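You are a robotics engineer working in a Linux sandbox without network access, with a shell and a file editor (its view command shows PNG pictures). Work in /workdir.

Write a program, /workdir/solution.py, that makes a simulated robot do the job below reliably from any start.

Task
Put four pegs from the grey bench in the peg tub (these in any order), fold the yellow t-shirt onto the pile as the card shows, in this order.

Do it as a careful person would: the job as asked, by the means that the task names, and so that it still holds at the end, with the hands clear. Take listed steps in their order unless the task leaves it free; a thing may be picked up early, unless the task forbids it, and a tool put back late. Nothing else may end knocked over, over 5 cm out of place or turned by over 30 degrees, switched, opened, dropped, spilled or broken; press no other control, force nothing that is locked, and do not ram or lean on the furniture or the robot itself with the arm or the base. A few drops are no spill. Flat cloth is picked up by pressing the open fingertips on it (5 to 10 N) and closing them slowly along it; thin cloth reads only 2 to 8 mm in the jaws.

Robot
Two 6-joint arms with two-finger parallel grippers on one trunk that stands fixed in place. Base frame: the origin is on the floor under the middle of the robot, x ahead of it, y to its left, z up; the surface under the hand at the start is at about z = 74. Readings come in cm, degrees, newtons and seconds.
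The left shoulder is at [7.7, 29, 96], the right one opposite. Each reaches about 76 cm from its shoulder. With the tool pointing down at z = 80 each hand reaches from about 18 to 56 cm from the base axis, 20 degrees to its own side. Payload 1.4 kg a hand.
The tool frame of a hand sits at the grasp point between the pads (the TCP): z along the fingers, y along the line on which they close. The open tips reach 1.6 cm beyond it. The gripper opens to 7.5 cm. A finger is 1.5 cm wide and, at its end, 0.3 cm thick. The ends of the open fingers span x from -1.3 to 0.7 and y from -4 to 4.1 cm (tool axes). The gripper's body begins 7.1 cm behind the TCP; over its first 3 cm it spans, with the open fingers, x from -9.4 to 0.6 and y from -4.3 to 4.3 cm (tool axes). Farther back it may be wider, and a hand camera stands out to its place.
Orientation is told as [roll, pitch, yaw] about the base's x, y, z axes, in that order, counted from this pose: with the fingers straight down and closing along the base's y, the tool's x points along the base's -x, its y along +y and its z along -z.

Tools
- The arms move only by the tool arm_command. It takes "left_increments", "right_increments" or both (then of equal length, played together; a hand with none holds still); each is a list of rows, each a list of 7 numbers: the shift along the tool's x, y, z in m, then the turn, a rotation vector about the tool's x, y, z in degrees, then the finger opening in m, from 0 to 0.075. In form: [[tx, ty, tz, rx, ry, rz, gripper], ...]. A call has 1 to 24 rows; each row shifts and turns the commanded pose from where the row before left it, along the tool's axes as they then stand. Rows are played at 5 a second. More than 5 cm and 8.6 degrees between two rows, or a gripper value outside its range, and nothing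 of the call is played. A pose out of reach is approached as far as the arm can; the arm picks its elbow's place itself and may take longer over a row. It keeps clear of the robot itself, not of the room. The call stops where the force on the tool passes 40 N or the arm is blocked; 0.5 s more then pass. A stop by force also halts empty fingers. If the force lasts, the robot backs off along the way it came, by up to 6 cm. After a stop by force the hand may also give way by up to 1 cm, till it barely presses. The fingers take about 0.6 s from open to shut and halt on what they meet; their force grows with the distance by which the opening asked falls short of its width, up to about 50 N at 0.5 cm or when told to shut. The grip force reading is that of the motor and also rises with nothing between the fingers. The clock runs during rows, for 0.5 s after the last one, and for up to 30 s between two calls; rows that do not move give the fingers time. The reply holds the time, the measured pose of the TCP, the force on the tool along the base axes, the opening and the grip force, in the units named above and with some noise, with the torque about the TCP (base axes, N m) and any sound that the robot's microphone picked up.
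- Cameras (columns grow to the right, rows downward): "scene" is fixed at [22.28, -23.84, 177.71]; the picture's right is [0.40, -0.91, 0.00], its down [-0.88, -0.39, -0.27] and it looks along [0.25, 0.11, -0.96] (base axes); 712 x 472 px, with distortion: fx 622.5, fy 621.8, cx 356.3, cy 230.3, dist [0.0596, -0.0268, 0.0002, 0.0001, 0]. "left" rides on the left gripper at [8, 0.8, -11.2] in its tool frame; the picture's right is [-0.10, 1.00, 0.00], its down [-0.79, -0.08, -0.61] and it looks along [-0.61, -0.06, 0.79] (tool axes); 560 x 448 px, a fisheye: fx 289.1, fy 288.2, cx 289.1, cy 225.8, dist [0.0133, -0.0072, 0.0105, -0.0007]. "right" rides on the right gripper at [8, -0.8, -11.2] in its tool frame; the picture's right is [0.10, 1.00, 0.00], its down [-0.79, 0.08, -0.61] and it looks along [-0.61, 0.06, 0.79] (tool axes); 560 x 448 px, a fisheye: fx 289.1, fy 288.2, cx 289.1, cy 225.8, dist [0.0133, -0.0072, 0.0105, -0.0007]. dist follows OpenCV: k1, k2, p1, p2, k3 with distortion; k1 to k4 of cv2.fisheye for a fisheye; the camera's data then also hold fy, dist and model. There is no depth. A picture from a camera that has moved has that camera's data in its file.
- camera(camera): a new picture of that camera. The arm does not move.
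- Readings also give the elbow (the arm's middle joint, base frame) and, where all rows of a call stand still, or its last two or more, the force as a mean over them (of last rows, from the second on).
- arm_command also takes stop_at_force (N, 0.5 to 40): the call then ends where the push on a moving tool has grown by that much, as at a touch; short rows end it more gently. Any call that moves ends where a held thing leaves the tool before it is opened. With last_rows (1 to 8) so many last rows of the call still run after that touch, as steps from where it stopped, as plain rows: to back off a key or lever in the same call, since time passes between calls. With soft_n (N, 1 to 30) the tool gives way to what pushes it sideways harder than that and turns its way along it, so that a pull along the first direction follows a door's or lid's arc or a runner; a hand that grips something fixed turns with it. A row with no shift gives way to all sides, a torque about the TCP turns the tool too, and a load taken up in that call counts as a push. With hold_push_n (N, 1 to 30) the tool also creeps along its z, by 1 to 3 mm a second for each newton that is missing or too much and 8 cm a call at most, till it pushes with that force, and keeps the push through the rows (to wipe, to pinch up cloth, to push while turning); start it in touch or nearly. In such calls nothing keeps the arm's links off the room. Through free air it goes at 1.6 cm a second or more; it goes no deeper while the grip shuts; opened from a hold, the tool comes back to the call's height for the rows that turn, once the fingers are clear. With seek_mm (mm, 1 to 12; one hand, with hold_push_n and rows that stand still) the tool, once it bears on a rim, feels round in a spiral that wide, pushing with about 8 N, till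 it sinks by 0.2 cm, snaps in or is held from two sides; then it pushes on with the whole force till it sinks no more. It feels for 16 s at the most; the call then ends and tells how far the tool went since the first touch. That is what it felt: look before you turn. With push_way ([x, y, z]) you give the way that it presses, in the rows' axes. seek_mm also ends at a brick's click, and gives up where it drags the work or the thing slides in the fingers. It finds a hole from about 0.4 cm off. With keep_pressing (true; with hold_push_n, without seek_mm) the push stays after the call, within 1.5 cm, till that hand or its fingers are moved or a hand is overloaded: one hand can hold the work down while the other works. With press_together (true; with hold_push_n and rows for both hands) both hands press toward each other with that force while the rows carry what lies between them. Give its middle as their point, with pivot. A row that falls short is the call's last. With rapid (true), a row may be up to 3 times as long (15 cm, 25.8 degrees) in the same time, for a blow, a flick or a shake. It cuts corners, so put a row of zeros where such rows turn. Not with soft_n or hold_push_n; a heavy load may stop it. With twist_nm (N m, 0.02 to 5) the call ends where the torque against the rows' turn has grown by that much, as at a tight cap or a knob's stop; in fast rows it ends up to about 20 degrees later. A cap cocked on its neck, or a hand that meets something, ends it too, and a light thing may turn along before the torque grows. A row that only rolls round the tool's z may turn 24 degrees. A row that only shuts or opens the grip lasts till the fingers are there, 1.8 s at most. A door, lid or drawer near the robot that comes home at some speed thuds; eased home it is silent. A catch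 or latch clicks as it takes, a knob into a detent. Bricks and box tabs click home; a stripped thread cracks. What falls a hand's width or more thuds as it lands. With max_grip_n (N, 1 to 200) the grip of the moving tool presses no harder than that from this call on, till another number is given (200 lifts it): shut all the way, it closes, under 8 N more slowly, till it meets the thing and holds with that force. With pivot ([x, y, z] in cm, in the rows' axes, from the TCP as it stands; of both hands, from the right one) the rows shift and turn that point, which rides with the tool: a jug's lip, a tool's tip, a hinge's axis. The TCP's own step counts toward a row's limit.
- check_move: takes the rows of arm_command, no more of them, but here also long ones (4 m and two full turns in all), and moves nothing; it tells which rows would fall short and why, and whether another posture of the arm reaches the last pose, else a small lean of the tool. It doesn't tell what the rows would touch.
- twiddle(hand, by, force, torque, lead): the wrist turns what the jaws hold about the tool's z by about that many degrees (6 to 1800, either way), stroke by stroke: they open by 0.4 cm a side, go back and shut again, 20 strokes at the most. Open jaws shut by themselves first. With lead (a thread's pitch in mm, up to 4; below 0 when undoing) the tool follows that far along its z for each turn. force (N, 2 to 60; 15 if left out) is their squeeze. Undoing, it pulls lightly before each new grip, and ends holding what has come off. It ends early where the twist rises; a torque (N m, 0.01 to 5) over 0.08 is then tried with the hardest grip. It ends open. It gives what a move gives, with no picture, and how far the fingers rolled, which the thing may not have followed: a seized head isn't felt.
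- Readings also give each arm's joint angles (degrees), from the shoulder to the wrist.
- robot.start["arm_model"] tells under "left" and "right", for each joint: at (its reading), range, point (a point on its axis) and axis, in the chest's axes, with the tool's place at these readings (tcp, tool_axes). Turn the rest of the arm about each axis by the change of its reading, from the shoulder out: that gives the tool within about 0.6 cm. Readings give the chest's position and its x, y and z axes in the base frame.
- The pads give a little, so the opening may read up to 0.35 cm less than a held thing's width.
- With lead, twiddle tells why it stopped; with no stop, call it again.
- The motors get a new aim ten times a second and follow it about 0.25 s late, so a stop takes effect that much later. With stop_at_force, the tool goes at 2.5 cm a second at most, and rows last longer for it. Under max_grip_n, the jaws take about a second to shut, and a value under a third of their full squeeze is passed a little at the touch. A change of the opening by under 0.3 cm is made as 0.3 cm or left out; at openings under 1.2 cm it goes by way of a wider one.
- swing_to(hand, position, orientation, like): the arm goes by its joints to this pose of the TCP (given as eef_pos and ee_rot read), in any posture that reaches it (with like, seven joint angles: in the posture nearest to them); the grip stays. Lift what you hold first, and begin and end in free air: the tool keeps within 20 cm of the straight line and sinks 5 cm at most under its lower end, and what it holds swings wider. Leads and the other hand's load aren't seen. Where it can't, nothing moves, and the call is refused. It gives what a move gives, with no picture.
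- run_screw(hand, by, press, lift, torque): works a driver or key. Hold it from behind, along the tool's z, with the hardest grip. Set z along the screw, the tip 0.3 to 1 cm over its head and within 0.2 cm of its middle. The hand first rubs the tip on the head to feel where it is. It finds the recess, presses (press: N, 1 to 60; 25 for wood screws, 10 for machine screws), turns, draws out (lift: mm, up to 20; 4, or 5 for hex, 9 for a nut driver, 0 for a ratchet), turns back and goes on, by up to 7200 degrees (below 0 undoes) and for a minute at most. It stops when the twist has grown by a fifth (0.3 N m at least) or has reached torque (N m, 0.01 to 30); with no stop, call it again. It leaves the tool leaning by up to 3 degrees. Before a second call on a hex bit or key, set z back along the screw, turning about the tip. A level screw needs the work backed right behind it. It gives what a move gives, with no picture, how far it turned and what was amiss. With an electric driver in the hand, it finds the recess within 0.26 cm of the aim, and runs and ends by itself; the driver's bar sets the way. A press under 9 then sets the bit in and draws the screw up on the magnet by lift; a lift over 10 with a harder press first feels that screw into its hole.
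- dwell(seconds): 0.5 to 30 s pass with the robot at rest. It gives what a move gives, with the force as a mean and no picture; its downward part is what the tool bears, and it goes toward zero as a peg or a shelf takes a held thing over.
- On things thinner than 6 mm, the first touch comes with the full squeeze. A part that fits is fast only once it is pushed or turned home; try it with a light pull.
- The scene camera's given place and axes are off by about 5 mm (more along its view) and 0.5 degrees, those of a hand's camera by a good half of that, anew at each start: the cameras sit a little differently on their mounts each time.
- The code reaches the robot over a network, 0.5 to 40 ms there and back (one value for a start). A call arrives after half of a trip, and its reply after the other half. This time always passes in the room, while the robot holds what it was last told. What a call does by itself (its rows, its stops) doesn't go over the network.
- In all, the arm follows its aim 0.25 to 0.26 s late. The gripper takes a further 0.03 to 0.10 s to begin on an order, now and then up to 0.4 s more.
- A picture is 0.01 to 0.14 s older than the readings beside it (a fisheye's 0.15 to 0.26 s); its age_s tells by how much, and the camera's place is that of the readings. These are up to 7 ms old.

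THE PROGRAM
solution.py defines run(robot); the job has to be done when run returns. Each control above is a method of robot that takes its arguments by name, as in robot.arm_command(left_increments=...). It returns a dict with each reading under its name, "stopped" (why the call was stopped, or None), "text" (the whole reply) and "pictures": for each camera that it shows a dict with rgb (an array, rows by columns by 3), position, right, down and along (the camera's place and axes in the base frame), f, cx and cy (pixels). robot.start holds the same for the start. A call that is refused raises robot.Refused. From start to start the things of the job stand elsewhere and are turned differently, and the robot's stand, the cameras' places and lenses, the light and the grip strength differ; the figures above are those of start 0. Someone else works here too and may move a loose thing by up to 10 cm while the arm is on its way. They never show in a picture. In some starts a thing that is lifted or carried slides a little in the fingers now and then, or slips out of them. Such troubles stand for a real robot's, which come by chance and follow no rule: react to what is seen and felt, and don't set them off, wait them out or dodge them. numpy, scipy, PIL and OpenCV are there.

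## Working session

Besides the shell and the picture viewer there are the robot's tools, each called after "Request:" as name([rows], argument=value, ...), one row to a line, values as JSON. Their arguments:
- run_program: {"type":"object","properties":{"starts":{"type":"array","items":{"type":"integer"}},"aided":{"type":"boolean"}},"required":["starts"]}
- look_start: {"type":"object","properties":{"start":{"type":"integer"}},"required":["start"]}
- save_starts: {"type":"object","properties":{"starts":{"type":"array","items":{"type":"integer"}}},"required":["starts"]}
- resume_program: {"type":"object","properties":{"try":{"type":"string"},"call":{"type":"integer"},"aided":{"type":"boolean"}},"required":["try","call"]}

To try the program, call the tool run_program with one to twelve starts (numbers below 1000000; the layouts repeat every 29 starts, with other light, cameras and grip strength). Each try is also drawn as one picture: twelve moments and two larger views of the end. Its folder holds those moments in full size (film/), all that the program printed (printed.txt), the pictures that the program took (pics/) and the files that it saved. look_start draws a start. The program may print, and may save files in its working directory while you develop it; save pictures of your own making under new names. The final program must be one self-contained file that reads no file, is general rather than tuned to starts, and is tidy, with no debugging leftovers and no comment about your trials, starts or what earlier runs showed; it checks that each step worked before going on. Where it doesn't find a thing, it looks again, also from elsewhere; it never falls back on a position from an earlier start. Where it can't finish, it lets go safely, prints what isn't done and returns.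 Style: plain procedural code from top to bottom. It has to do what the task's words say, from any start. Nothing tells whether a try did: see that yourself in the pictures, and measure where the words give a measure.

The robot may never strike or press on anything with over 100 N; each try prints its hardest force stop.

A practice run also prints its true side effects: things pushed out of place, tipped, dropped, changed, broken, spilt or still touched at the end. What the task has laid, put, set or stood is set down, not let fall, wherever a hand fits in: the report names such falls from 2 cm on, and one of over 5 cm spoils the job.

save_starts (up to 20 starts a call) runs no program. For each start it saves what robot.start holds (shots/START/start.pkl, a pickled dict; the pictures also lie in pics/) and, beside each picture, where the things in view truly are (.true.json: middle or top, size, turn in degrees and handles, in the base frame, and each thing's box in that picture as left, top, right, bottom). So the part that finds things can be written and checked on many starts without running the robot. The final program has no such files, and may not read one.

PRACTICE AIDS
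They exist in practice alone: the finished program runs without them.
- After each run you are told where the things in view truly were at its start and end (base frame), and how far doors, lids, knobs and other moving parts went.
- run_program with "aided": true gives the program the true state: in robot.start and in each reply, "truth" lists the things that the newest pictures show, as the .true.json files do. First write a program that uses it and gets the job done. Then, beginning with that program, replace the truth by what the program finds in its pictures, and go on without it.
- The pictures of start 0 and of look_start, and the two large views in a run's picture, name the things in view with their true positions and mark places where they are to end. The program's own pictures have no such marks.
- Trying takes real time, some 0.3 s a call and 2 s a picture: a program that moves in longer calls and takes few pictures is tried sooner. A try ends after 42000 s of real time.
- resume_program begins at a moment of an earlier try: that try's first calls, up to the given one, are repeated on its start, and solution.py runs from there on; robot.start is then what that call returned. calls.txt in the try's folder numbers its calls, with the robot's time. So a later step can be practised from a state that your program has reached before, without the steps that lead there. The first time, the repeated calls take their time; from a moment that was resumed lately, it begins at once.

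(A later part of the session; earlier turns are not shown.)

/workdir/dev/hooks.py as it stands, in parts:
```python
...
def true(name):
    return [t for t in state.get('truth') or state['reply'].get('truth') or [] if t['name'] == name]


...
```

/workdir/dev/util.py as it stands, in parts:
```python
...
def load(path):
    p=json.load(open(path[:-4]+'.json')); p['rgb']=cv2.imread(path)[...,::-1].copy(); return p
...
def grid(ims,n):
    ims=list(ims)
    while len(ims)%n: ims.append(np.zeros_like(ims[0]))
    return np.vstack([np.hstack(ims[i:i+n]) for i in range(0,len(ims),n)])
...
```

```bash
cd /workdir && cat src/f_fold.py dev/y4.py dev/hooks.py dev/hooks2.py dev/mk.sh dev/x2.py
```

```text
# ---------------------------------------------------------------- folding

def edges(hem, collar, stations):
    """How far the shirt reaches to either side of its middle line, at these distances from its hem."""
    across = np.arange(-30, 30, CELL)
    inside = state["shirt"][cell(placed(np.stack(choices(stations, across), 1), hem, collar))].reshape(len(across), -1)
    return np.stack([across[inside.argmax(0)], across[::-1][inside[::-1].argmax(0)]]) * inside.any(0)


def ends(hem, collar, places):
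    """Where the shirt begins and ends along its length, at these distances from its middle line."""
    return edges(hem + 20 * unit(collar), collar + 90, places)[::-1] * -1 + 20


def middle_line(hem, collar, halves):
    """The middle of the hem and the heading of the collar, measured from the sides that are {side: this far out}."""
    stations = np.arange(8, 24.0 if min(halves.values()) > 12 else 34.0)
    for _ in range(2):
        sides = edges(hem, collar, stations)
        middles = np.mean([sides[int(side > 0)] - side * half for side, half in halves.items()], 0)
        slope, offset = np.polyfit(stations, middles, 1)
        hem, collar = hem + offset * unit(collar + 90), collar + np.degrees(np.arctan(slope))
    return hem + np.median(ends(hem, collar, np.arange(-5, 6.0))[0]) * unit(collar), collar


def arc(shift, height, landing):
    """Shifts along an arc of this height that ends this far above the bench."""
    shares = np.linspace(0, 1, 13)[1:]
    return at(shift * (1 - np.cos(np.pi * shares))[:, None] / 2, height * np.sin(np.pi * shares) ** 1.3 + landing * shares)


def take_cloth(spots, paths, yaws, spins):
    """Pinch the cloth at these spots, take it through these shifts while the hands spin, and let it go."""
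    plans = plan_pinches(spots, yaws, fussy=1)
    landings = plans and plan_pinches({hand: spots[hand] + paths[hand][-1, :2] for hand in spots},
                                      {hand: level_yaw(hand, plans[hand][1]) + spins[hand] for hand in spots}, 1.5, 360)
    if not landings:
        raise Trouble("a fold is out of reach")
    for splay in (0, 6, 12, 18, 24):
        ways = {}
        for hand, path in paths.items():
            both = np.array([plans[hand][1], landings[hand][1]])
            first, last = pose_of(hand, both)[0]
            shares = np.linspace(0, 1, len(path) + 1)[1:]
            points = first + path + (last - first - at(path[-1, :2], 0)) * shares[:, None] + PRESS * UP
            away = heading(spots[hand] - spots.get(OTHER[hand], 0))
            apart = turned(at(unit(away + 90), 0) * splay * np.sin(np.pi * shares[:, None]).clip(0, 0.6) / 0.6)
            ways[hand] = tilted(hand, points, apart @ pose_of(hand, between(both, shares))[1])
        if gap({hand: ways.get(hand, aim_joints(hand)) for hand in HANDS}).min() > 2.2:
            break
    else:
        raise Trouble("a fold is out of reach")
    log("fold", splay, *[plans[h][1] for h in spots], *[landings[h][1] for h in spots], *[level_yaw(h, w[h][1]) for w in (plans, landings) for h in spots])  #dev
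    shifts = approach(plans, PINCH)
    pinch(plans)
    move({hand: shifted(hand, ways[hand], shifts[hand]) for hand in ways}, step=3, rest=1)
    log("landed", *[lag(h) for h in spots], *[width(h) for h in spots])  #dev
    release(spots)


def take_by_one(spot, path, yaw):
    """The same with whichever hand has it easier."""
    hand = min(HANDS, key=lambda hand: sum(pinch_options(hand, place, yaw, 1, 180)[0].min(initial=999)
                                           for place in (spot, spot + path[-1, :2])))
    log("take", hand, spot, path[-1])  #dev
    park(OTHER[hand])
    take_cloth({hand: spot}, {hand: path}, {hand: yaw}, {hand: 0})


def reach_of(hem, collar, side, stations):
    return abs(edges(hem, collar, stations)[int(side > 0)])


def fold_edge(hem, collar, side, station, line):
    """Take the shirt's side, at this distance from the hem, over a fold this far from the middle line."""
    outer = reach_of(hem, collar, side, station + vec(0, 1, 2)).mean()
    flap = max(outer, BREADTH / 2) - 1.1 - PINCH / 2 - line
    spot, goal = placed(np.array([[station, side * (outer - 1.1)], [station, side * (line - flap + SLACK)]]), hem, collar)
    take_by_one(spot, arc(goal - spot, 0.8 * flap, 0.4), collar)


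def fold_hem(hem, collar):
    """Fold the hem up to the collar, by its corners, with the hands turning as the corners do."""
    sides = edges(hem, collar, np.arange(1.5, 4)).mean(1) + (1.4, -1.4)
    spots = placed(np.stack([ends(hem, collar, sides)[0].clip(-1.5, 2) + 1.4, sides], 1), hem, collar)
    log("hem fold", sides, spots)  #dev
    take_cloth(dict(zip(HANDS, spots)), dict.fromkeys(HANDS, arc((LENGTH - 8) * unit(collar), 16, 1.5)),
               dict(zip(HANDS, (collar + 135, collar - 135))), dict(zip(HANDS, (-70, 70))))


def slide_pile(goal, angle):
    """Draw the pile over the bench till it stands at this place, its collars toward this heading."""
    for _ in range(6):
        middle = state["pile"][:2]
        shift, spin = goal - middle, wrap(angle - state["pile"][2])
        if norm(shift) < 2 and abs(spin) < 6:
            return
        shift *= min(1.1, 14 / norm(shift))
        drag(middle, middle + shift, np.clip(1.2 * spin, -30, 30), state["pile_top"])
        state["pile"] = seek(nearest_hand(middle + shift), find_pile, middle + shift, "the pile")
        tell("slid")  #dev
        map_things()
    raise Trouble("the pile could not be drawn to its place")


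def plan_turn(fold, collar, pile):
    """Postures for both hands: over the shirt's fold, on it, up to a pile's far edge, and down onto that pile."""
    middle, angle, length = pile[:2], pile[2], pile[3]
    inward, height = np.array([[-3, 23], [-3, 16.5], [3, 11.5], [9, 7], [15, 2.6], [length - 3, 1.2]]).T
    lay = at(middle + (length / 2 - inward[:, None]) * unit(angle), state["pile_top"] + height)
    back, height = np.array([[1.1, 4], [1.1, 0.3 - PRESS], [2, 6], [4, 13], [6, 20], [7, lay[0, 2] - BENCH]]).T
    lift = at(fold + back[:, None] * unit(collar), BENCH + height)
    path = np.concatenate([lift, np.linspace(lift[-1], lay[0], 5)[1:], lay[1:]])
    spin, tilt = (np.interp(np.arange(len(path)), (5, 9, 13), values)[:, None]
                  for values in (vec(0, 1, 1) * wrap(angle - collar + 180), (0, 25, 45)))
    flip, lean = choices((90, -90), np.arange(0, 46, 4))
    ways, costs = {}, {}
    for hand, side in zip(HANDS, (-1, 1)):
        axes = tool(collar + flip, lean, collar - 90 * side)[:, None]
        axes = turned(UP * spin) @ turned(at(unit(collar + 90), 0) * tilt) @ axes
        tips = path[:, :2] + 6.5 * side * unit(collar + 90 + spin[:, 0])
        tcp = at(tips - 1.6 * axes[..., :2, 2], path[:, 2] + tip_drop(axes, 0))
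        ways[hand] = np.concatenate([solve(hand, tcp[:, :2], axes[:, :2]), tilted(hand, tcp[:, 2:], axes[:, 2:])], 1)
        costs[hand] = np.where(headroom(hand, ways[hand]).min(1) > -0.5, lean ** 2, np.inf)
    apart = gap({"left": ways["left"][:, None], "right": ways["right"]}).min(-1)
    cost = np.where(apart > 2.8, costs["left"][:, None] + costs["right"], np.inf)
    if np.isfinite(cost).any():
        best = {hand: ways[hand][k] for hand, k in zip(HANDS, np.unravel_index(cost.argmin(), cost.shape))}
        return [{hand: best[hand][part] for hand in HANDS} for part in (slice(2), slice(2, 10), slice(10, None))]


def put_on_pile(fold, collar):
    """Hang the folded shirt from the corners of its fold and lay it on the pile, which turns it over."""
    planned = plan_turn(fold, collar, state["pile"])
    if not planned:
        raise Trouble("the folded shirt cannot be brought to the pile")
    plans, over, down = planned
    approach(plans, 4, BENCH + 1)
    log("turn", *[plans[h][1] for h in HANDS], gap(over), gap(down), *[headroom(h, down[h]) for h in HANDS])  #dev
    pinch(plans, 4)
    move(over, step=3, rest=3)
    keep_views()  #dev
    move(down, step=2.2, rest=1)
    log("laid", *[lag(h) for h in HANDS], *[width(h) for h in HANDS])  #dev
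    keep_views()  #dev
    grip(HANDS, 2.2, rest=1)
    move({hand: [shifted(hand, aim_joints(hand), at(-4 * unit(state["pile"][2]), 2.5))] for hand in HANDS}, step=2)
    rise(HANDS, 6)


def tell(tag):
    log(tag, *[(n[7:11], np.round(t['centre'], 1).tolist(), t.get('yaw'), t.get('top_z'), t.get('corners')) for n in ('folded green t-shirt', 'folded blue t-shirt', 'yellow t-shirt') for t in true(n)])


def on_top():
    state["shirt"] = norm(GRID - state["pile"][:2]) < 5
    see_shirt(state["pile_top"] + 1.5); tell('on pile')
    log('box', *box_of(state["shirt"]), state["pile"])


def run(robot):
    restore(robot, '/workdir/runs/016_start12/ck_pegs.pkl')
    try:
        state["shirt"] = norm(GRID - (45, 8)) < 5
        see_shirt()
        hem, collar = middle_line(vec(66, 8), 180, {1: 15.3, -1: 15.3}); log('line', hem, collar)
        state["spread"] = vec(66, 2), 180
        sides = edges(hem, collar, np.arange(1.5, 4)).mean(1) + (2.2, -2.2)
        spots = placed(np.stack([vec(1.3, 1.3), sides], 1), hem, collar)
        lay_by_hem(plan_pinches(dict(zip(HANDS, spots)), dict.fromkeys(HANDS, collar), fussy=1))
        see_shirt()
        hem, collar = middle_line(*state["spread"], {1: 15.3, -1: 15.3}); log('line', hem, collar)
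        log('edges', edges(hem, collar, np.arange(2, 40, 6.)))
        for side, station, line, halves in ((1, 2.5, 8, {1: 15.3, -1: 15.3}), (1, 32, 8.2, {-1: 15.3}), (-1, 2.5, 8, {1: 9.2}), (-1, 32, 8.2, {1: 9.2})):
            hem, collar = middle_line(hem, collar, halves); log('line', hem, collar)
            fold_edge(hem, collar, side, station, line)
            see_shirt(); log('edges', edges(hem, collar, np.arange(2, 40, 6.)))
        checkpoint('sides')
        hem, collar = middle_line(hem, collar, {1: 9.2, -1: 9.2}); log('line', hem, collar)
        fold_hem(hem, collar)
        see_shirt(BENCH + 1); log('edges', edges(hem, collar, np.arange(22, 44, 3.)), ends(hem, collar, np.arange(-8, 9, 4.))); tell('packet')
        fold = placed(np.array([[np.median(ends(hem, collar, np.arange(-6, 7.))[0]), np.median(edges(hem, collar, np.arange(25, 30.)).mean(0))]]), hem, collar)[0]
        fold = vec(43, 2) if fold[0] > 55 else fold
        slide_pile(vec(49, -27), 0); tell('docked')
        checkpoint('hem')
        put_on_pile(fold, collar)
        on_top()
        checkpoint('pile')
        keep_views()
        for st in ((84, 0, 40), (84, 0, 55), (88, 60, 40)):
            list(views_of("right", state["pile"][:2], (st,)))
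        list(views_of("left", state["pile"][:2], ((84, 0, 55),)))
        middle = state["pile"][:2]
        drag(middle, middle + (1, -12), 0, state["pile_top"] + 1.2)
        state["pile"] = state["pile"] + (1, -11, 0, 0, 0)
        on_top()
    except Exception:
        log(traceback.format_exc())
    pickle.dump(state.get("views"), open("views.pkl", "wb"))


import time, pickle, zlib, traceback
T0 = time.time()
CALLS = [0]
LIMIT = 4500


def log(*a):
    with open('log.txt', 'a') as f:
        print(f"{CALLS[0]}:{state['reply'].get('time', 0):.0f}/{time.time()-T0:.0f}", *[str(np.round(x, 1).tolist()).replace(', ', ',') if isinstance(x, (np.ndarray, np.floating, float)) else x for x in a], file=f)


def true(name):
    return [t for t in state.get('truth') or state['reply'].get('truth') or [] if t['name'] == name]


def keep(colours):
    state['kept'] = n = state.get('kept', 0) + 1
    t = (true('yellow t-shirt') or [{}])[0]
    log('seen', n, 'area', int(state['shirt'].sum() * CELL ** 2), t.get('lies_open'), t.get('top_z'))
    with open(f'top{n:02d}.pkl', 'wb') as f:
        f.write(zlib.compress(pickle.dumps((np.clip(np.exp(colours) * 130, 0, 255).astype(np.uint8), state['shirt'], t, CALLS[0]))))


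def checkpoint(name):
    log('checkpoint', name)
    with open(f'ck_{name}.pkl', 'wb') as f:
        f.write(zlib.compress(pickle.dumps({k: (v.astype(np.float16) if k == 'card' else v) for k, v in state.items() if k not in ('robot', 'reply', 'views', 'heights', 'free', 'free_of_tub', 'obstacles')})))


class Counted:
    def __init__(s, robot): s.r = robot; s.start = robot.start; s.Refused = robot.Refused
    def __getattr__(s, name):
        def call(**k):
            CALLS[0] += 1
            if time.time() - T0 > LIMIT: raise TimeoutError
            return getattr(s.r, name)(**k)
        return call


def restore(robot, path):
    robot = Counted(robot)
    robot.start = dict(robot.start, pictures=pickle.load(open('/workdir/shots/0/start.pkl', 'rb'))['pictures'])
    wake(robot)
    saved = pickle.loads(zlib.decompress(open(path, 'rb').read()))
    state.update({k: v for k, v in saved.items() if k not in ('aim', 'opening', 'kept', 'truth')}); state['card'] = state['card'].astype(float); state['heap'] = 0
    map_things()
    row = lambda h: [[0, 0, -0.01, 0, 0, 0, round(state['opening'][h] / 100, 4) * (width(h) > 1.2)]] * 2
    state['reply'] = state['robot'].arm_command(left_increments=row('left'), right_increments=row('right'), stop_at_force=0.5)
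    log('resync', state['reply']['stopped'])
    state['aim'] = {hand: read_pose(hand) for hand in HANDS}
    state['opening'] = {h: min(width(h), 7.5) * (width(h) > 1.2) for h in HANDS}
    log('lag', lag('left'), lag('right'))


def keep_views():
    state['robot'].camera(camera='scene')
    state['robot'].camera(camera='right')


def side_view(hand, target, far=22, height=81):
    """a low picture of a place, for my own eyes"""
    park(OTHER[hand])
    facing = bearing(hand, target)
    for tilt in (100, 90, 80, 70, 60):
        for z in (height, height + 3, height + 6):
            axes = tool(facing + 180, tilt, facing)
            for ax in (tool(facing + 90, tilt, facing), tool(facing - 90, tilt, facing), tool(facing, tilt - 20)):
                joints = solve(hand, at(target - far * unit(facing), z), ax)
                if leeway(hand, joints) > 0.5:
                    travel({hand: joints}, opening=0, rest=2); snapshot(hand); log('side view', tilt, z, joints); return
    log('no side view')
#!/bin/bash
# mk.sh [extra dev files...] : src/*.py + hooks + extras -> solution.py
cd /workdir; cat src/*.py dev/hooks.py $(for e in "$@"; do echo dev/$e.py; done) > solution.py; python3 -c "import ast;ast.parse(open('solution.py').read())"; date


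def run(robot):
    wake(Counted(robot))
    try:
        views = get_to_know()
        state["home"] = state["tub"]
        log("tub", state["tub"], "pile", state["pile"], state["pile_top"])
        checkpoint("known")
        stow_pegs(views)
        checkpoint("pegs")
    except Exception:
        log(traceback.format_exc())
    pickle.dump(state.get("views"), open("views.pkl", "wb"))
```

```bash
cd /workdir && ls runs | awk -F_ '{print $1}' | uniq -c | tr '\n' ' '; ls runs | grep ^016; cat dev/tops.py dev/cl.py dev/off.py dev/tr.py; cat dev/fake.py
```

```text
      1 003       1 004       1 005       4 006      12 007      12 008      12 010      12 011       6 012       1 013       1 014       1 015      12 016       4 017       2 018       1 019       1 020       1 021       1 022       1 023       1 024       1 025       1 026      12 027      12 028       9 029 016_start0
016_start1
016_start12
016_start13
016_start2
016_start21
016_start28
016_start3
016_start5
016_start6
016_start8
016_start9
"""tops.py run starts... : contact sheet of kept top views"""
from off import *
run=sys.argv[1]; rows=[]; N=int(os.environ.get('N',10)); S=float(os.environ.get('S',.5)); F=int(os.environ.get('F',0))
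for st in sys.argv[2:]:
    ims=[]
    for f in sorted(glob.glob(f'runs/{run}_start{st}/top*.pkl'))[F:F+N]:
        im,m,t,call=pickle.loads(zlib.decompress(open(f,'rb').read())); im=im.copy()
        im[abs(depth(m))<.2]=(0,255,255)
        if t.get('own_corners'):
            for c,p in zip('HHSSN',t['own_corners']+[t['neck']]): cv2.putText(im,c,tuple((px(p)+(-7,7)).tolist()),0,.75,(255,0,0),2)
        im=im[80:350,150:450].copy(); cv2.putText(im,f'{st}/{f[-6:-4]}:{call}',(2,22),0,.8,(255,255,255),2); ims.append(cv2.resize(im,None,fx=S,fy=S,interpolation=cv2.INTER_AREA))
    rows+=ims+[np.zeros((int(round(270*S)),int(300*S),3),np.uint8)]*(N-len(ims))
save(rows,N)
"""compact cloth log: cl.py run starts"""
import sys,re
for st in sys.argv[2:]:
    t=open(f'/workdir/runs/{sys.argv[1]}_start{st}/log.txt').read().split('checkpoint pegs')[-1]; out=f'== {st}'
    for l in t.split('\n'):
        m=re.match(r'(\d+):\d+/(\d+) (.*)',l)
        if not m:
            if 'Error' in l or 'Trouble:' in l: out+=' '+l[-70:]
            continue
        s=m[3]
        if s.startswith('seen'): out+=f'\n{s.split()[1]}@{m[1]}/{m[2]} a{s.split()[3]}'
        elif not re.match('press|span|creep|STOP|lay two 40 |hem 0|Traceback|pile|carry',s): out+=' | '+re.sub(r'(\.\d)\d+',r'\1',s)[:75]
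    print(out)
"""offline access to src/*"""
import sys,glob,pickle,time,types; sys.path.insert(0,'/workdir/dev')
import util
for f in sorted(glob.glob('/workdir/src/*.py')): exec(compile(open(f).read(),f,'exec'))
QUIET=[0]
def log(*a):
    if not QUIET[0]: print(*[np.round(x, 1).tolist() if isinstance(x, (np.ndarray, np.floating, float)) else x for x in a])
def boot(st): wake(types.SimpleNamespace(start=pickle.load(open(f'/workdir/shots/{st%29}/start.pkl','rb'))))
def views10(st):
    import an10
    boot(st); V,pegs=an10.load(st); out=[]
    for h,tag,cam,rj,aj,oj in V:
        if tag=='quick': continue
        place,frame=state['mount'][h]; axes=frame_of(cam)@frame.T
        out.append(dict(cam,hand=h,tag=tag,motors=solve(h,cam['position']-axes@place,axes,limited=False),hidden=SHUT_FINGERS,other=oj))
    return out,pegs
def show(colours): return np.clip(np.exp(colours)*130,0,255).astype(np.uint8)
def px(xy):
    r,c=cell(np.asarray(xy,float)[...,:2]); return np.stack([c,r],-1).astype(np.int32)
def save(ims,n,name='s',scale=1):
    im=util.grid(ims,n)
    if scale!=1: im=cv2.resize(im,None,fx=scale,fy=scale,interpolation=cv2.INTER_AREA)
    cv2.imwrite(f'/workdir/tmp/{name}.png',im[...,::-1])
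import zlib,os,re
def load_run(run,st):
    """views of a run with pictures, state offsets set from log"""
    d=f'/workdir/runs/{run}_start{st}'; boot(st)
    V=pickle.load(open(d+'/views.pkl','rb')); F=sorted((f for f in glob.glob(d+'/pics/*.png') if not os.path.basename(f).startswith('000')),key=lambda f:int(os.path.basename(f).split('_')[0]))
    assert len(V)==len(F),(len(V),len(F))
    import json
    for h in HANDS:
        p=json.load(open(d+f'/pics/000_{h}.json')); p={k:np.array(v) if isinstance(v,list) else v for k,v in p.items()}
    F=[f for v,f in zip(V,F) if v]; V=[v for v in V if v]
    for v,f in zip(V,F): v['rgb']=cv2.imread(f)[...,::-1].copy(); v['call']=int(os.path.basename(f).split('_')[0])-1
    m=re.search(r'(\d+):.*calibrated \d+ \S+ (\[.*?\]) (\[.*?\])',open(d+'/log.txt').read())
    if m:
        x=np.array(eval(m[2])).reshape(2,9)
        for h,e in zip(HANDS,x): state['offsets'][h],state['skew'][h]=e[:6],e[6:]
        state['pile_top']=eval(m[3])[2]; state['cal_call']=int(m[1])
    for h in HANDS:
        S=[v for v in V[:14] if v['hand']==h]
        if S: learn_tint(S)
    return V
def load_ck(run,st,name='known'):
    boot(st); saved=pickle.loads(zlib.decompress(open(f'/workdir/runs/{run}_start{st}/ck_{name}.pkl','rb').read()))
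    state.update({k: v for k, v in saved.items() if k not in ('aim', 'opening', 'kept', 'truth')}); state['card']=state['card'].astype(float); map_things()
"""tr.py run start : true corners in each kept view"""
import sys,glob,pickle,zlib
for f in sorted(glob.glob(f'/workdir/runs/{sys.argv[1]}_start{sys.argv[2]}/top*.pkl')):
    im,m,t,call=pickle.loads(zlib.decompress(open(f,'rb').read())); print(f[-6:-4],call,t.get('own_corners'),t.get('neck'),t.get('top_z'))
"""Dry run of solution.py against a kinematic stand-in with a painted bench, to catch coding errors."""
import sys,os,pickle,importlib.util,numpy as np,cv2
sys.path.insert(0,'/workdir/dev')
import util
from scipy.spatial.transform import Rotation as Rot
spec=importlib.util.spec_from_file_location('sol','/workdir/solution.py'); S=importlib.util.module_from_spec(spec); spec.loader.exec_module(S)
D=np.diag([-1.,1,-1]); G=S.GRID
HALF=[(0,15.5),(27,15.5),(26,19),(34,24),(41,15.5),(44,5),(42,0)]; TEE=np.array(HALF+[(a,-b) for a,b in HALF[-2::-1]],float)
def poly(im,P,col):
    r,c=S.cell(P); cv2.fillPoly(im,[np.stack([c,r],1)],col)
def rect(a,b): return np.array([[a,b],[a,-b],[-a,-b],[-a,b]])/2
class Fake:
    class Refused(Exception): pass
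    def __init__(s,i):
        s.start=pickle.load(open(f'/workdir/shots/{i}/start.pkl','rb')); T=util.truth(i); s.start['truth']=T; s.r=dict(s.start); s.t=0
        s.P={h:[np.array(s.r[h+'_eef_pos']),Rot.from_euler('xyz',s.r[h+'_ee_rot'],degrees=True).as_matrix()@D] for h in S.HANDS}
        s.mount={h:((s.start['pictures'][h]['position']-p)@R,R.T@S.frame_of(s.start['pictures'][h])) for h,(p,R) in s.P.items()}
        s.bench,s.card,s.pile,c=pickle.load(open(f'/workdir/tmp/map{i}.pkl','rb'))
        s.pegs=[[np.array(t['centre'][:2]),t['yaw']] for t in T if t['name']=='peg']; s.tub=np.array([t for t in T if t['name']=='peg tub'][0]['centre'][:2])
        s.shirt=S.placed(np.array([[10,2],[4,10],[-8,8],[-10,-5],[2,-11.]]),c,0); s.held={}; s.n=0; s.print=None
        p=s.start['pictures']['left']; u,v=np.meshgrid(np.arange(560),np.arange(448)); s.rays={}
        for h in S.HANDS:
            p=s.start['pictures'][h]; a=(u-p['cx'])/p['f']; b=(v-p['cy'])/p['fy']; d=np.hypot(a,b)+1e-9; t=d.copy()
            for _ in range(4): t=d/np.polyval([*p['dist'][::-1],1],t*t)
            s.rays[h]=np.stack([np.sin(t)*a/d,np.sin(t)*b/d,np.cos(t)],-1)
    def reply(s):
        for h,(p,R) in s.P.items():
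            q=p.copy(); q[2]=max(q[2],(77.5 if S.norm(p[:2]-s.pile[0])<10 else 74)+S.tip_drop(R,3.5))
            if len(s.held)==2:
                d=p-s.P[S.OTHER[h]][0]; q-=d/S.norm(d)*max(0,S.norm(d)-s.span)*0.4
            s.r[h+'_eef_pos']=list(map(float,q.round(2))); s.r[h+'_ee_rot']=list(map(float,Rot.from_matrix(R@D).as_euler('xyz',degrees=True)))
        s.r['time']=round(s.t,1); s.r['text']=''; s.r['stopped']=None; return dict(s.r)
    def arm_command(s,**k):
        let=[]
        for h in S.HANDS:
            rows=k.get(h+'_increments')
            if rows is None: continue
            assert 1<=len(rows)<=24; m=3 if k.get('rapid') else 1
            for r in rows:
                assert np.linalg.norm(r[:3])<=0.05*m and np.linalg.norm(r[3:6])<=8.6*m and 0<=r[6]<=0.075,r
                p,R=s.P[h]; s.P[h]=[p+R@np.array(r[:3])*100,R@Rot.from_rotvec(r[3:6],degrees=True).as_matrix()]
                q,Q=s.P[h]
                if max(p[2],q[2])<80.5 and S.norm(p[:2]-s.pile[0])<6 and r[6]>0.07:
                    s.pile=[s.pile[0]+0.9*(q-p)[:2],s.pile[1]+0.8*S.wrap(S.heading(Q[:,1])-S.heading(R[:,1]))]
            p=s.P[h][0]; n=len(rows)
            if r[6]==0 and h not in s.held and p[2]<78.5 and s.r[h+'_width']>0:
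                near=[k for k,g in enumerate(s.pegs) if S.norm(g[0]-p[:2])<3]
                if near: s.pegs.pop(near[0]); s.held[h]=('peg',1.6)
                elif S.norm(s.tub-p[:2])<7: s.held[h]=('tub',.3,s.tub-p[:2])
                else: s.held[h]=('cloth',.3); s.span=25 if s.n>=3 else 44
            if r[6]>0 and h in s.held:
                what=s.held.pop(h)
                if what[0]=='tub': s.tub=p[:2]+what[2]
                if what[0]=='cloth': let.append(p[:2])
            s.r[h+'_width']=s.held[h][1] if h in s.held else r[6]*100
            if len(rows)>5: s.way=s.P[h][0][:2]-s.last if hasattr(s,'last') else np.array([1.,0]); s.last=s.P[h][0][:2]
        if let and s.n<9:
            s.n+=1; m=np.mean(let,0); a=S.heading(-s.way); s.print=None
            if len(let)==2: a=S.heading(let[0]-let[1])+90; a+=180*(S.unit(a)@s.way>0)
            s.shirt=S.placed({1:np.array([[-2,0],[20,6],[46,0],[20,-6.]]),2:np.array([[-2,23],[30,5],[-2,-23.]]),3:np.array([[-2,23],[4,15.5],[34,15.5],[34,-15.5],[4,-15.5],[-2,-23.]])}.get(s.n,TEE-(1.5,0)),m,a)
            if s.n==3 and int(sys.argv[1])%2: s.print=S.placed(rect(3,10)+(11,0),m,a)
            if s.n>3 and abs(S.unit(a)[0])<.5: s.shirt=S.placed(rect(22,31)+(9.5,0),m,a)
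        s.t+=n*0.2+0.5; return s.reply()
    def camera(s,camera):
        h=camera.replace('scene','left'); p,R=s.P[h]; pos=p+R@s.mount[h][0]; F=R@s.mount[h][1]; w=s.rays[h]@F.T; out=None
        for z in (74,75,76.2,77.5):
            im=np.zeros(G.shape[:2]+(3,),np.uint8)
            if z==74:
                im[:]=(130,105,90); im[s.bench]=125; im[s.card>0]=215; poly(im,s.shirt,(190,150,50))
                if s.print is not None: poly(im,s.print,(70,90,150))
            if z==75:
                for c,a in s.pegs: poly(im,S.placed(rect(7.4,1.6),c,a),(190,155,120))
            if z==76.2: im[S.norm(G-s.tub)<5.6]=(160,35,30)
            if z==77.5: poly(im,S.placed(rect(22,18),*s.pile[:2]),(60,115,90)); poly(im,S.placed(rect(6,6)-(4,0),*s.pile[:2]),(200,200,200))
            P=pos+w*((z-pos[2])/np.minimum(w[...,2],-1e-3))[...,None]
            v=cv2.remap(im,((75-P[...,1])*4).astype(np.float32),((100-P[...,0])*4).astype(np.float32),cv2.INTER_NEAREST)
            out=v if out is None else np.where(v.any(-1)[...,None],v,out)
        return {'pictures':{h:dict(s.start['pictures'][h],rgb=out,position=pos,right=F[:,0],down=F[:,1],along=F[:,2])},'truth':s.start['truth']}
    def dwell(s,seconds): s.t+=seconds; return s.reply()
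if __name__=='__main__':
    i=sys.argv[1]; os.makedirs(f'/workdir/tmp/f{i}',exist_ok=True); os.chdir(f'/workdir/tmp/f{i}'); open('log.txt','w')
    f=Fake(int(i)); S.run(f); print(i,round(f.t))
```

```bash
cd /workdir && N=12 S=.45 python3 dev/tops.py 016 0 1 12 13 21 28 5 6 8 9
```

```text
(no output)
```

View /workdir/tmp/s.png

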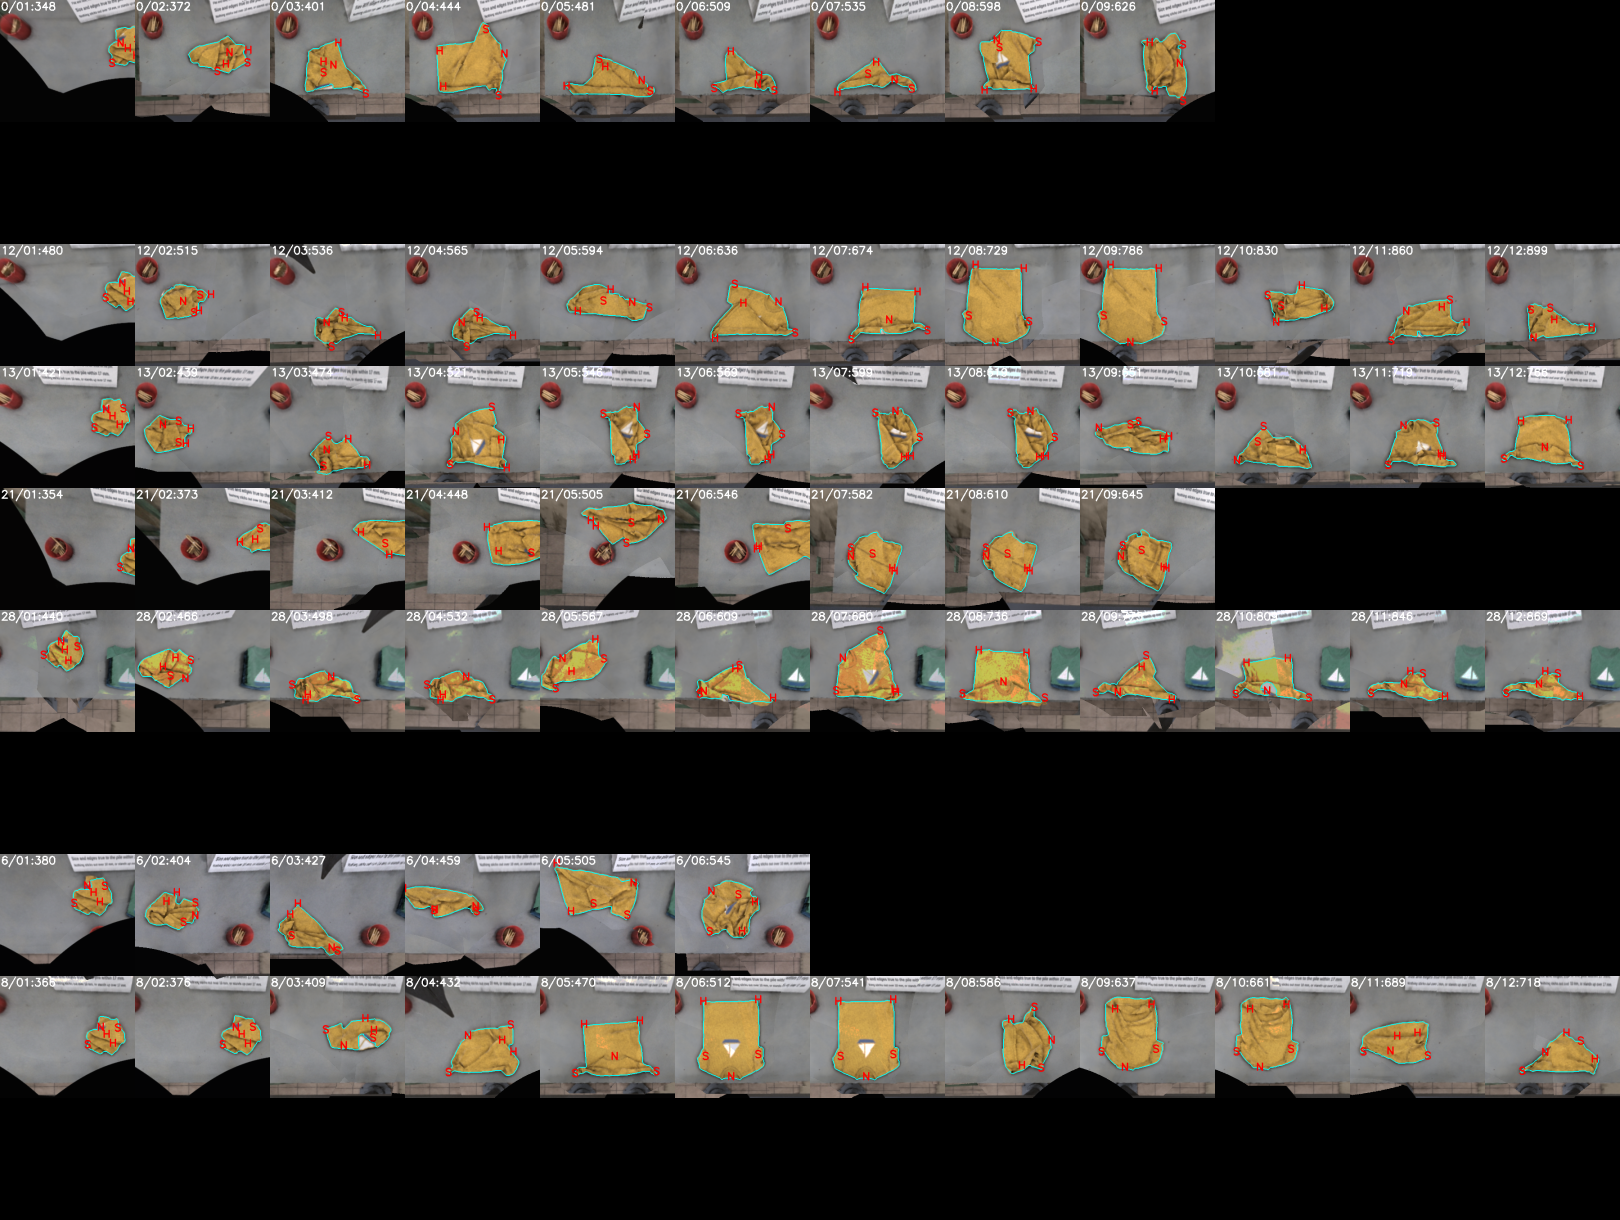

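```bash
cd /workdir && cat dev/big.py; ls runs/026_start12; cut -c1-260 runs/026_start12/log.txt | grep -v "press\|span" | head -90; C=4 Z=2 python3 dev/big.py 026 12
```

```text
"""big.py run start [first n] : kept top views, enlarged round the shirt"""
from off import *
run,st=sys.argv[1:3]; F=int(sys.argv[3]) if len(sys.argv)>3 else 0; N=int(sys.argv[4]) if len(sys.argv)>4 else 6
H=int(os.environ.get('H',110)); Z=float(os.environ.get('Z',2)); ims=[]
for f in sorted(glob.glob(f'runs/{run}_start{st}/top*.pkl'))[F:F+N]:
    im,m,t,call=pickle.loads(zlib.decompress(open(f,'rb').read())); r,c=np.argwhere(m).mean(0).astype(int)
    im=np.pad(im,((H,H),(H,H),(0,0)))[r:r+2*H,c:c+2*H]; im=cv2.resize(im,None,fx=Z,fy=Z,interpolation=cv2.INTER_CUBIC)
    if t.get('own_corners'):
        for ch,p in zip('HHSSN',t['own_corners']+[t['neck']]):
            q=((px(p)-(c-H,r-H))*Z).astype(int); cv2.circle(im,tuple(q.tolist()),2,(255,0,0),-1); cv2.putText(im,ch,tuple((q+3).tolist()),0,.4,(255,0,0),1)
    cv2.putText(im,f"{f[-6:-4]}:{call} z{t.get('top_z')}",(2,18),0,.6,(255,255,255),2); ims.append(im)
save(ims,min(len(ims),int(os.environ.get('C',3))))
calls.txt
ck_hem.pkl
ck_pile.pkl
ck_sides.pkl
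film
film.png
log.txt
pics
printed.txt
solution.py
top01.pkl
top02.pkl
top03.pkl
top04.pkl
top05.pkl
top06.pkl
top07.pkl
top08.pkl
top09.pkl
views.pkl
1:854/1 resync stopped in row 1 (left hand): the force on the tool changed by as much as was asked; the commanded pose now lies on the row's line, as far along as the tool got
1:854/1 lag [0.0,0.0,0.0] [0.0,0.0,0.0]
15:875/18 seen 1 area 1230 0.8 77.3
15:875/18 line [65.8,9.7] 178.9
21:884/24 shifts [0.5,0.2,0.0] [1.0,0.0,0.0]
25:893/98 shut 0.4 0.4
29:900/144 brink 40 26.8
34:908/202 smooth [0.2,-0.7,0.3] [0.2,1.0,0.3]
57:951/256 seen 2 area 1250 0.9 76.4
57:951/256 line [66.0,2.3] 177.8
57:951/256 edges [[-15.0,-14.8,-14.8,-15.0,-16.5,-18.0,-11.0],[15.2,14.5,14.5,14.8,17.2,19.5,12.8]]
57:951/256 line [66.0,2.3] 177.7
57:951/256 take right [63.0,-11.4] [0.4,9.7,0.4]
58:954/258 fold 0 [20.0,71.7,45.9,34.2,101.0,19.6] [30.6,75.1,43.8,24.0,111.3,25.7] -2.3 -2.3
62:961/263 shifts [0.5,0.0,0.0]
66:966/285 shut 0.3
67:968/294 landed [0.3,0.0,0.2] 0.3
79:984/315 seen 3 area 1100 0.8 76.7
79:984/315 edges [[-14.2,-14.5,-14.8,-14.8,-16.8,-17.8,-9.2],[7.2,8.0,9.8,11.5,16.8,18.5,10.5]]
79:984/315 line [67.0,1.2] 176.7
79:984/315 take right [34.0,-13.8] [0.9,14.9,0.4]
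80:988/317 fold 0 [26.1,38.1,110.5,31.3,90.0,29.4] [42.8,54.4,78.8,46.8,90.0,46.1] -3.3 -3.3
84:993/321 shifts [0.2,0.5,0.0]
87:997/343 shut 0.2
88:1000/359 landed [0.1,0.2,0.3] 0.2
100:1016/387 seen 4 area 957 0.7 77.9
100:1016/387 edges [[-15.2,-15.0,-15.2,-15.2,-15.8,-17.8,-12.0],[6.5,7.5,8.0,8.2,8.8,8.2,8.2]]
100:1016/387 line [66.8,3.1] 179.3
100:1016/387 take left [64.5,15.4] [-0.1,-8.3,0.4]
100:1016/387 fold 0 [-15.2,71.8,46.0,33.0,82.8,-12.6] [-23.9,74.4,42.7,29.2,76.6,-19.1] -0.7 -0.7
103:1020/390 shifts [0.0,0.2,0.0]
106:1023/407 shut 0.2
107:1025/418 landed [0.3,0.4,0.5] 0.2
118:1036/435 seen 5 area 832 0.6 77.8
118:1036/435 edges [[-7.5,-8.0,-10.5,-12.0,-14.8,-17.2,-9.0],[7.0,8.2,8.8,9.0,9.2,9.0,8.0]]
118:1036/435 line [67.6,3.9] 180.5
118:1036/435 take left [35.4,19.1] [0.1,-12.1,0.4]
118:1036/435 fold 0 [-17.8,37.3,112.2,30.5,90.0,-18.3] [-34.1,46.1,95.1,38.8,90.0,-34.6] 0.5 0.5
121:1040/437 shifts [0.5,0.0,0.0]
124:1044/473 shut 0.2
125:1046/487 landed [-0.1,0.1,0.3] 0.2
136:1058/511 seen 6 area 740 0.5 77.8
136:1058/511 edges [[-6.5,-7.2,-9.2,-9.5,-10.8,-10.5,-7.8],[7.8,8.8,9.2,9.5,9.5,8.8,8.0]]
136:1058/511 checkpoint sides
136:1058/511 line [67.3,2.8] 177.2
136:1058/511 hem fold [-5.9,5.8] [[66.7,8.8],[66.6,-3.0]]
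136:1058/511 fold 6 [-12.0,74.3,49.8,15.3,123.9,33.0] [19.0,78.5,40.1,18.4,66.0,-23.6] [-44.4,30.9,123.3,25.5,93.0,83.4] [33.2,41.5,111.2,26.1,42.0,-88.4] -57.8 52.2 -127.8 -237.8
142:1069/520 shifts [0.5,0.2,0.0] [0.8,-0.2,0.0]
145:1072/536 shut 0.2 0.2
146:1077/577 landed [0.2,-0.2,0.1] [0.3,0.3,0.3] 0.2 0.2
156:1093/615 seen 7 area 426 0.3 78.5
156:1093/615 edges [[-11.8,-11.2,-10.5,-10.2,-9.5,-8.5,-4.5,-0.0],[10.2,10.0,10.2,9.8,9.5,9.5,8.0,0.0]] [[19.5,19.2,19.5,19.5,19.0],[39.0,40.5,40.2,40.8,40.0]]
156:1093/615 packet ('t-sh', [38.9, 3.8, 75.4], None, 78.5, [[47.7, 15.0, 76.4], [29.1, 13.3, 75.0], [27.0, -4.0, 75.1], [47.4, -7.1, 75.8]])
161:1106/628 dragged right [57.8,-56.7] [53.8,-43.2] 2.6 [0.8,-1.6,1.0]
165:1112/634 pile [54.3,-45.8] 168.7 20.5 17.5
165:1112/634 slid ('gree', [54.2, -47.1, 77.1], -105.0, None, None) ('blue', [53.8, -48.0, 75.0], -107.0, None, None) ('t-sh', [38.9, 3.8, 75.4], None, 78.5, [[47.7, 15.0, 76.4], [29.1, 13.3, 75.0], [27.0, -4.0, 75.1], [47.4, -7.1, 75.8]])
169:1118/641 dragged right [54.3,-45.8] [50.5,-32.3] 13.6 [1.4,-1.2,1.0]
173:1121/646 pile [52.0,-33.5] 180.0 20.8 17.2
173:1121/646 slid ('gree', [52.0, -34.9, 77.1], -91.0, None, None) ('blue', [51.8, -36.0, 75.0], -94.0, None, None) ('t-sh', [38.9, 3.8, 75.4], None, 78.5, [[47.7, 15.0, 76.4], [29.1, 13.3, 75.0], [27.0, -4.0, 75.1], [47.4, -7.1, 75.8]])
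177:1127/652 dragged right [52.0,-33.5] [48.7,-26.4] 0.0 [1.1,-1.2,1.0]
181:1130/656 pile [49.6,-28.1] 2.5 20.7 17.5
181:1130/656 slid ('gree', [49.8, -29.4, 77.1], -90.0, None, None) ('blue', [49.7, -30.4, 75.0], -93.0, None, None) ('t-sh', [38.9, 3.8, 75.4], None, 78.5, [[47.7, 15.0, 76.4], [29.1, 13.3, 75.0], [27.0, -4.0, 75.1], [47.4, -7.1, 75.8]])
181:1130/656 docked ('gree', [49.8, -29.4, 77.1], -90.0, None, None) ('blue', [49.7, -30.4, 75.0], -93.0, None, None) ('t-sh', [38.9, 3.8, 75.4], None, 78.5, [[47.7, 15.0, 76.4], [29.1, 13.3, 75.0], [27.0, -4.0, 75.1], [47.4, -7.1, 75.8]])
181:1130/656 checkpoint hem
187:1141/666 shifts [0.0,0.0,0.0] [0.0,0.0,0.0]
188:1142/668 turn [-18.1,48.2,90.6,31.9,120.7,72.1] [29.8,51.7,83.3,29.0,66.7,-54.1] [3.3,3.4,3.5,3.6,3.4,3.9,5.7,6.8] [6.2,3.9,2.9,3.1,3.2] [15.9,11.7,7.4,2.6,1.2] [17.8,12.4,7.4,2.6,1.2]
190:1145/700 shut 0.3 0.7
195:1155/846 laid [0.6,-0.1,0.3] [0.4,0.2,0.2] 0.3 0.7
207:1172/899 seen 8 area 410 0.3 81.6
207:1172/899 on pile ('gree', [49.8, -29.4, 77.1], -90.0, None, None) ('blue', [49.7, -30.4, 75.0], -93.0, None, None) ('t-sh', [49.9, -28.7, 79.0], None, 81.6, [[61.3, -21.2, 78.5], [41.3, -17.4, 77.5], [39.3, -38.4, 79.4], [60.9, -38.5, 77.9]])
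207:1172/899 box [51.0,-27.8] 178.6 22.0 22.0 [49.6,-28.1,2.5,20.7,17.5]
207:1172/899 checkpoint pile
228:1205/974 dragged right [49.6,-28.1] [50.6,-40.1] 0 [-0.4,1.2,0.5]
235:1213/988 seen 9 area 317 0.3 82.2
235:1213/988 on pile ('gree', [49.7, -29.4, 77.1], -90.0, None, None) ('blue', [49.7, -30.4, 75.0], -93.0, None, None) ('t-sh', [50.1, -35.6, 78.0], None, 82.2, [[62.9, -43.5, 75.3], [58.5, -22.1, 78.3], [42.1, -22.8, 80.1], [39.9, -42.9, 74.1]])
235:1213/988 box [50.7,-31.4] 80.3 23.1 21.4 [50.6,-39.1,2.5,20.7,17.5]
```

View /workdir/tmp/s.png

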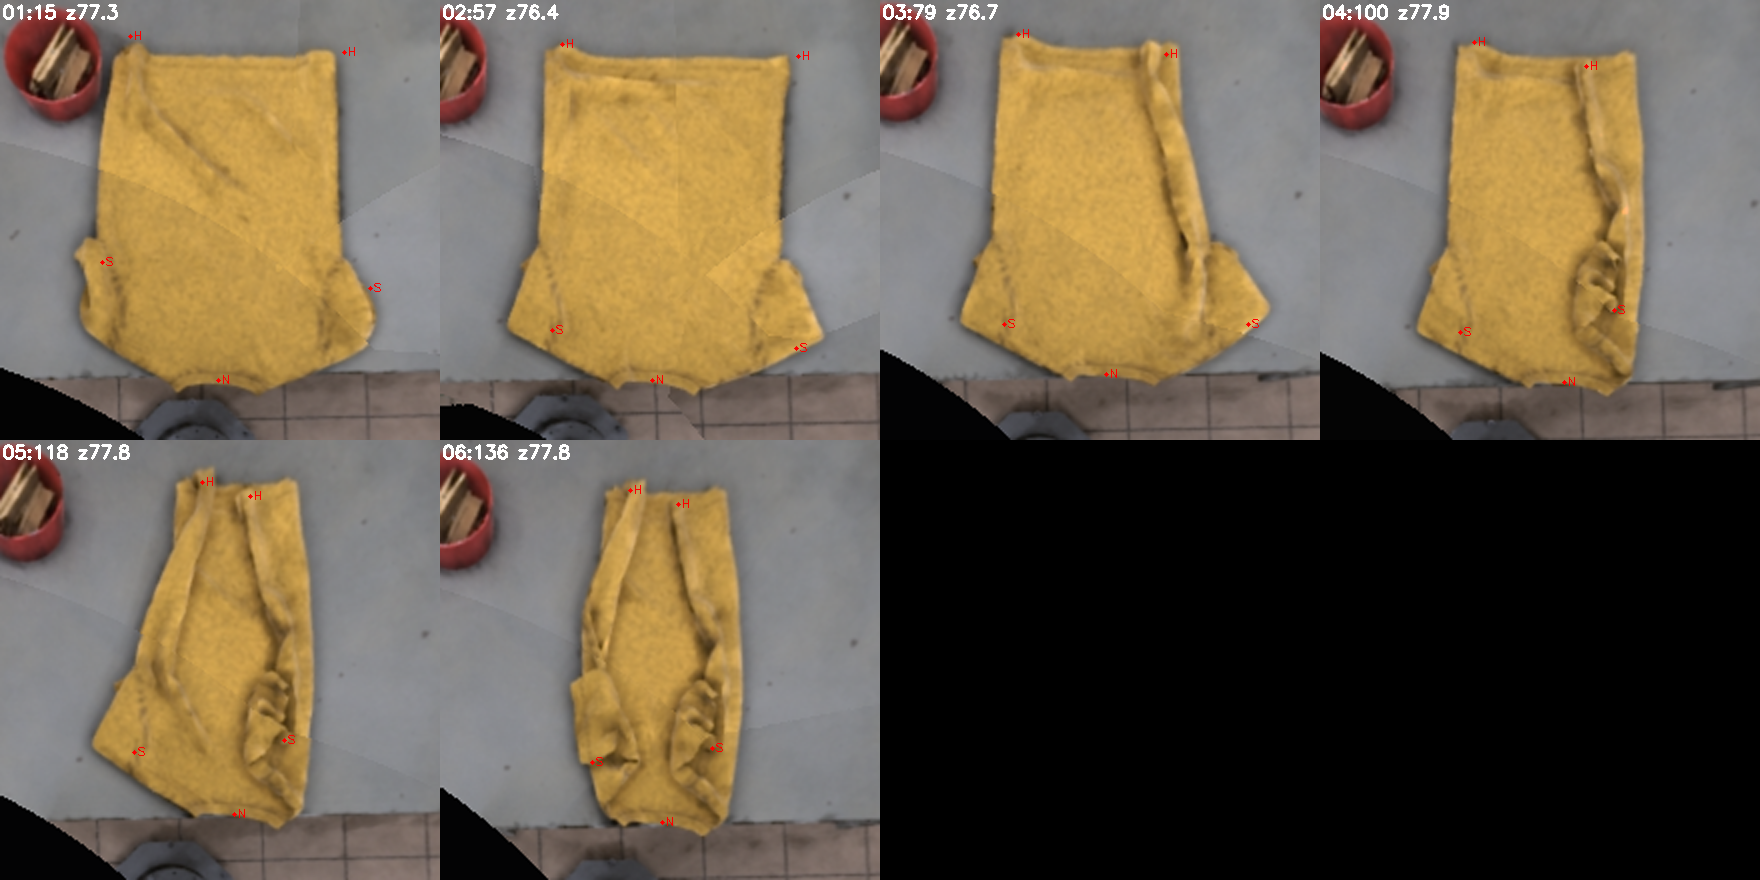

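```bash
cd /workdir && ls runs/026_start12/pics | tail -22 | tr '\n' ' '; C=3 Z=3 H=80 python3 dev/big.py 026 12 6 2; cp tmp/s.png tmp/s2.png; python3 - <<'E'
import sys,glob,cv2,numpy as np
sys.path.insert(0,'/workdir/dev'); import util
F=sorted(glob.glob('/workdir/runs/026_start12/pics/*.png'))
F=[f for f in F if 192<=int(f.split('/')[-1][:3])%1000<=226] or F[-12:]
print(F)
ims=[cv2.resize(cv2.imread(f),(560,448)) for f in F][-9:]
cv2.imwrite('/workdir/tmp/s.png',util.grid(ims,3))
E
python3 -c "
import json,glob
for t in json.load(open(glob.glob('/workdir/shots/12/pics/*scene.true.json')[0])):
    print(t)" | cut -c1-700
```

```text
971_right.json 971_right.png 975_left.json 975_left.png 977_right.json 977_right.png 983_scene.json 983_scene.png 984_right.json 984_right.png 986_scene.json 986_scene.png 987_right.json 987_right.png 994_right.json 994_right.png 997_right.json 997_right.png 998_scene.json 998_scene.png 999_right.json 999_right.png ['/workdir/runs/026_start12/pics/963_right.png', '/workdir/runs/026_start12/pics/971_right.png', '/workdir/runs/026_start12/pics/975_left.png', '/workdir/runs/026_start12/pics/977_right.png', '/workdir/runs/026_start12/pics/983_scene.png', '/workdir/runs/026_start12/pics/984_right.png', '/workdir/runs/026_start12/pics/986_scene.png', '/workdir/runs/026_start12/pics/987_right.png', '/workdir/runs/026_start12/pics/994_right.png', '/workdir/runs/026_start12/pics/997_right.png', '/workdir/runs/026_start12/pics/998_scene.png', '/workdir/runs/026_start12/pics/999_right.png']
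time_s
things
```

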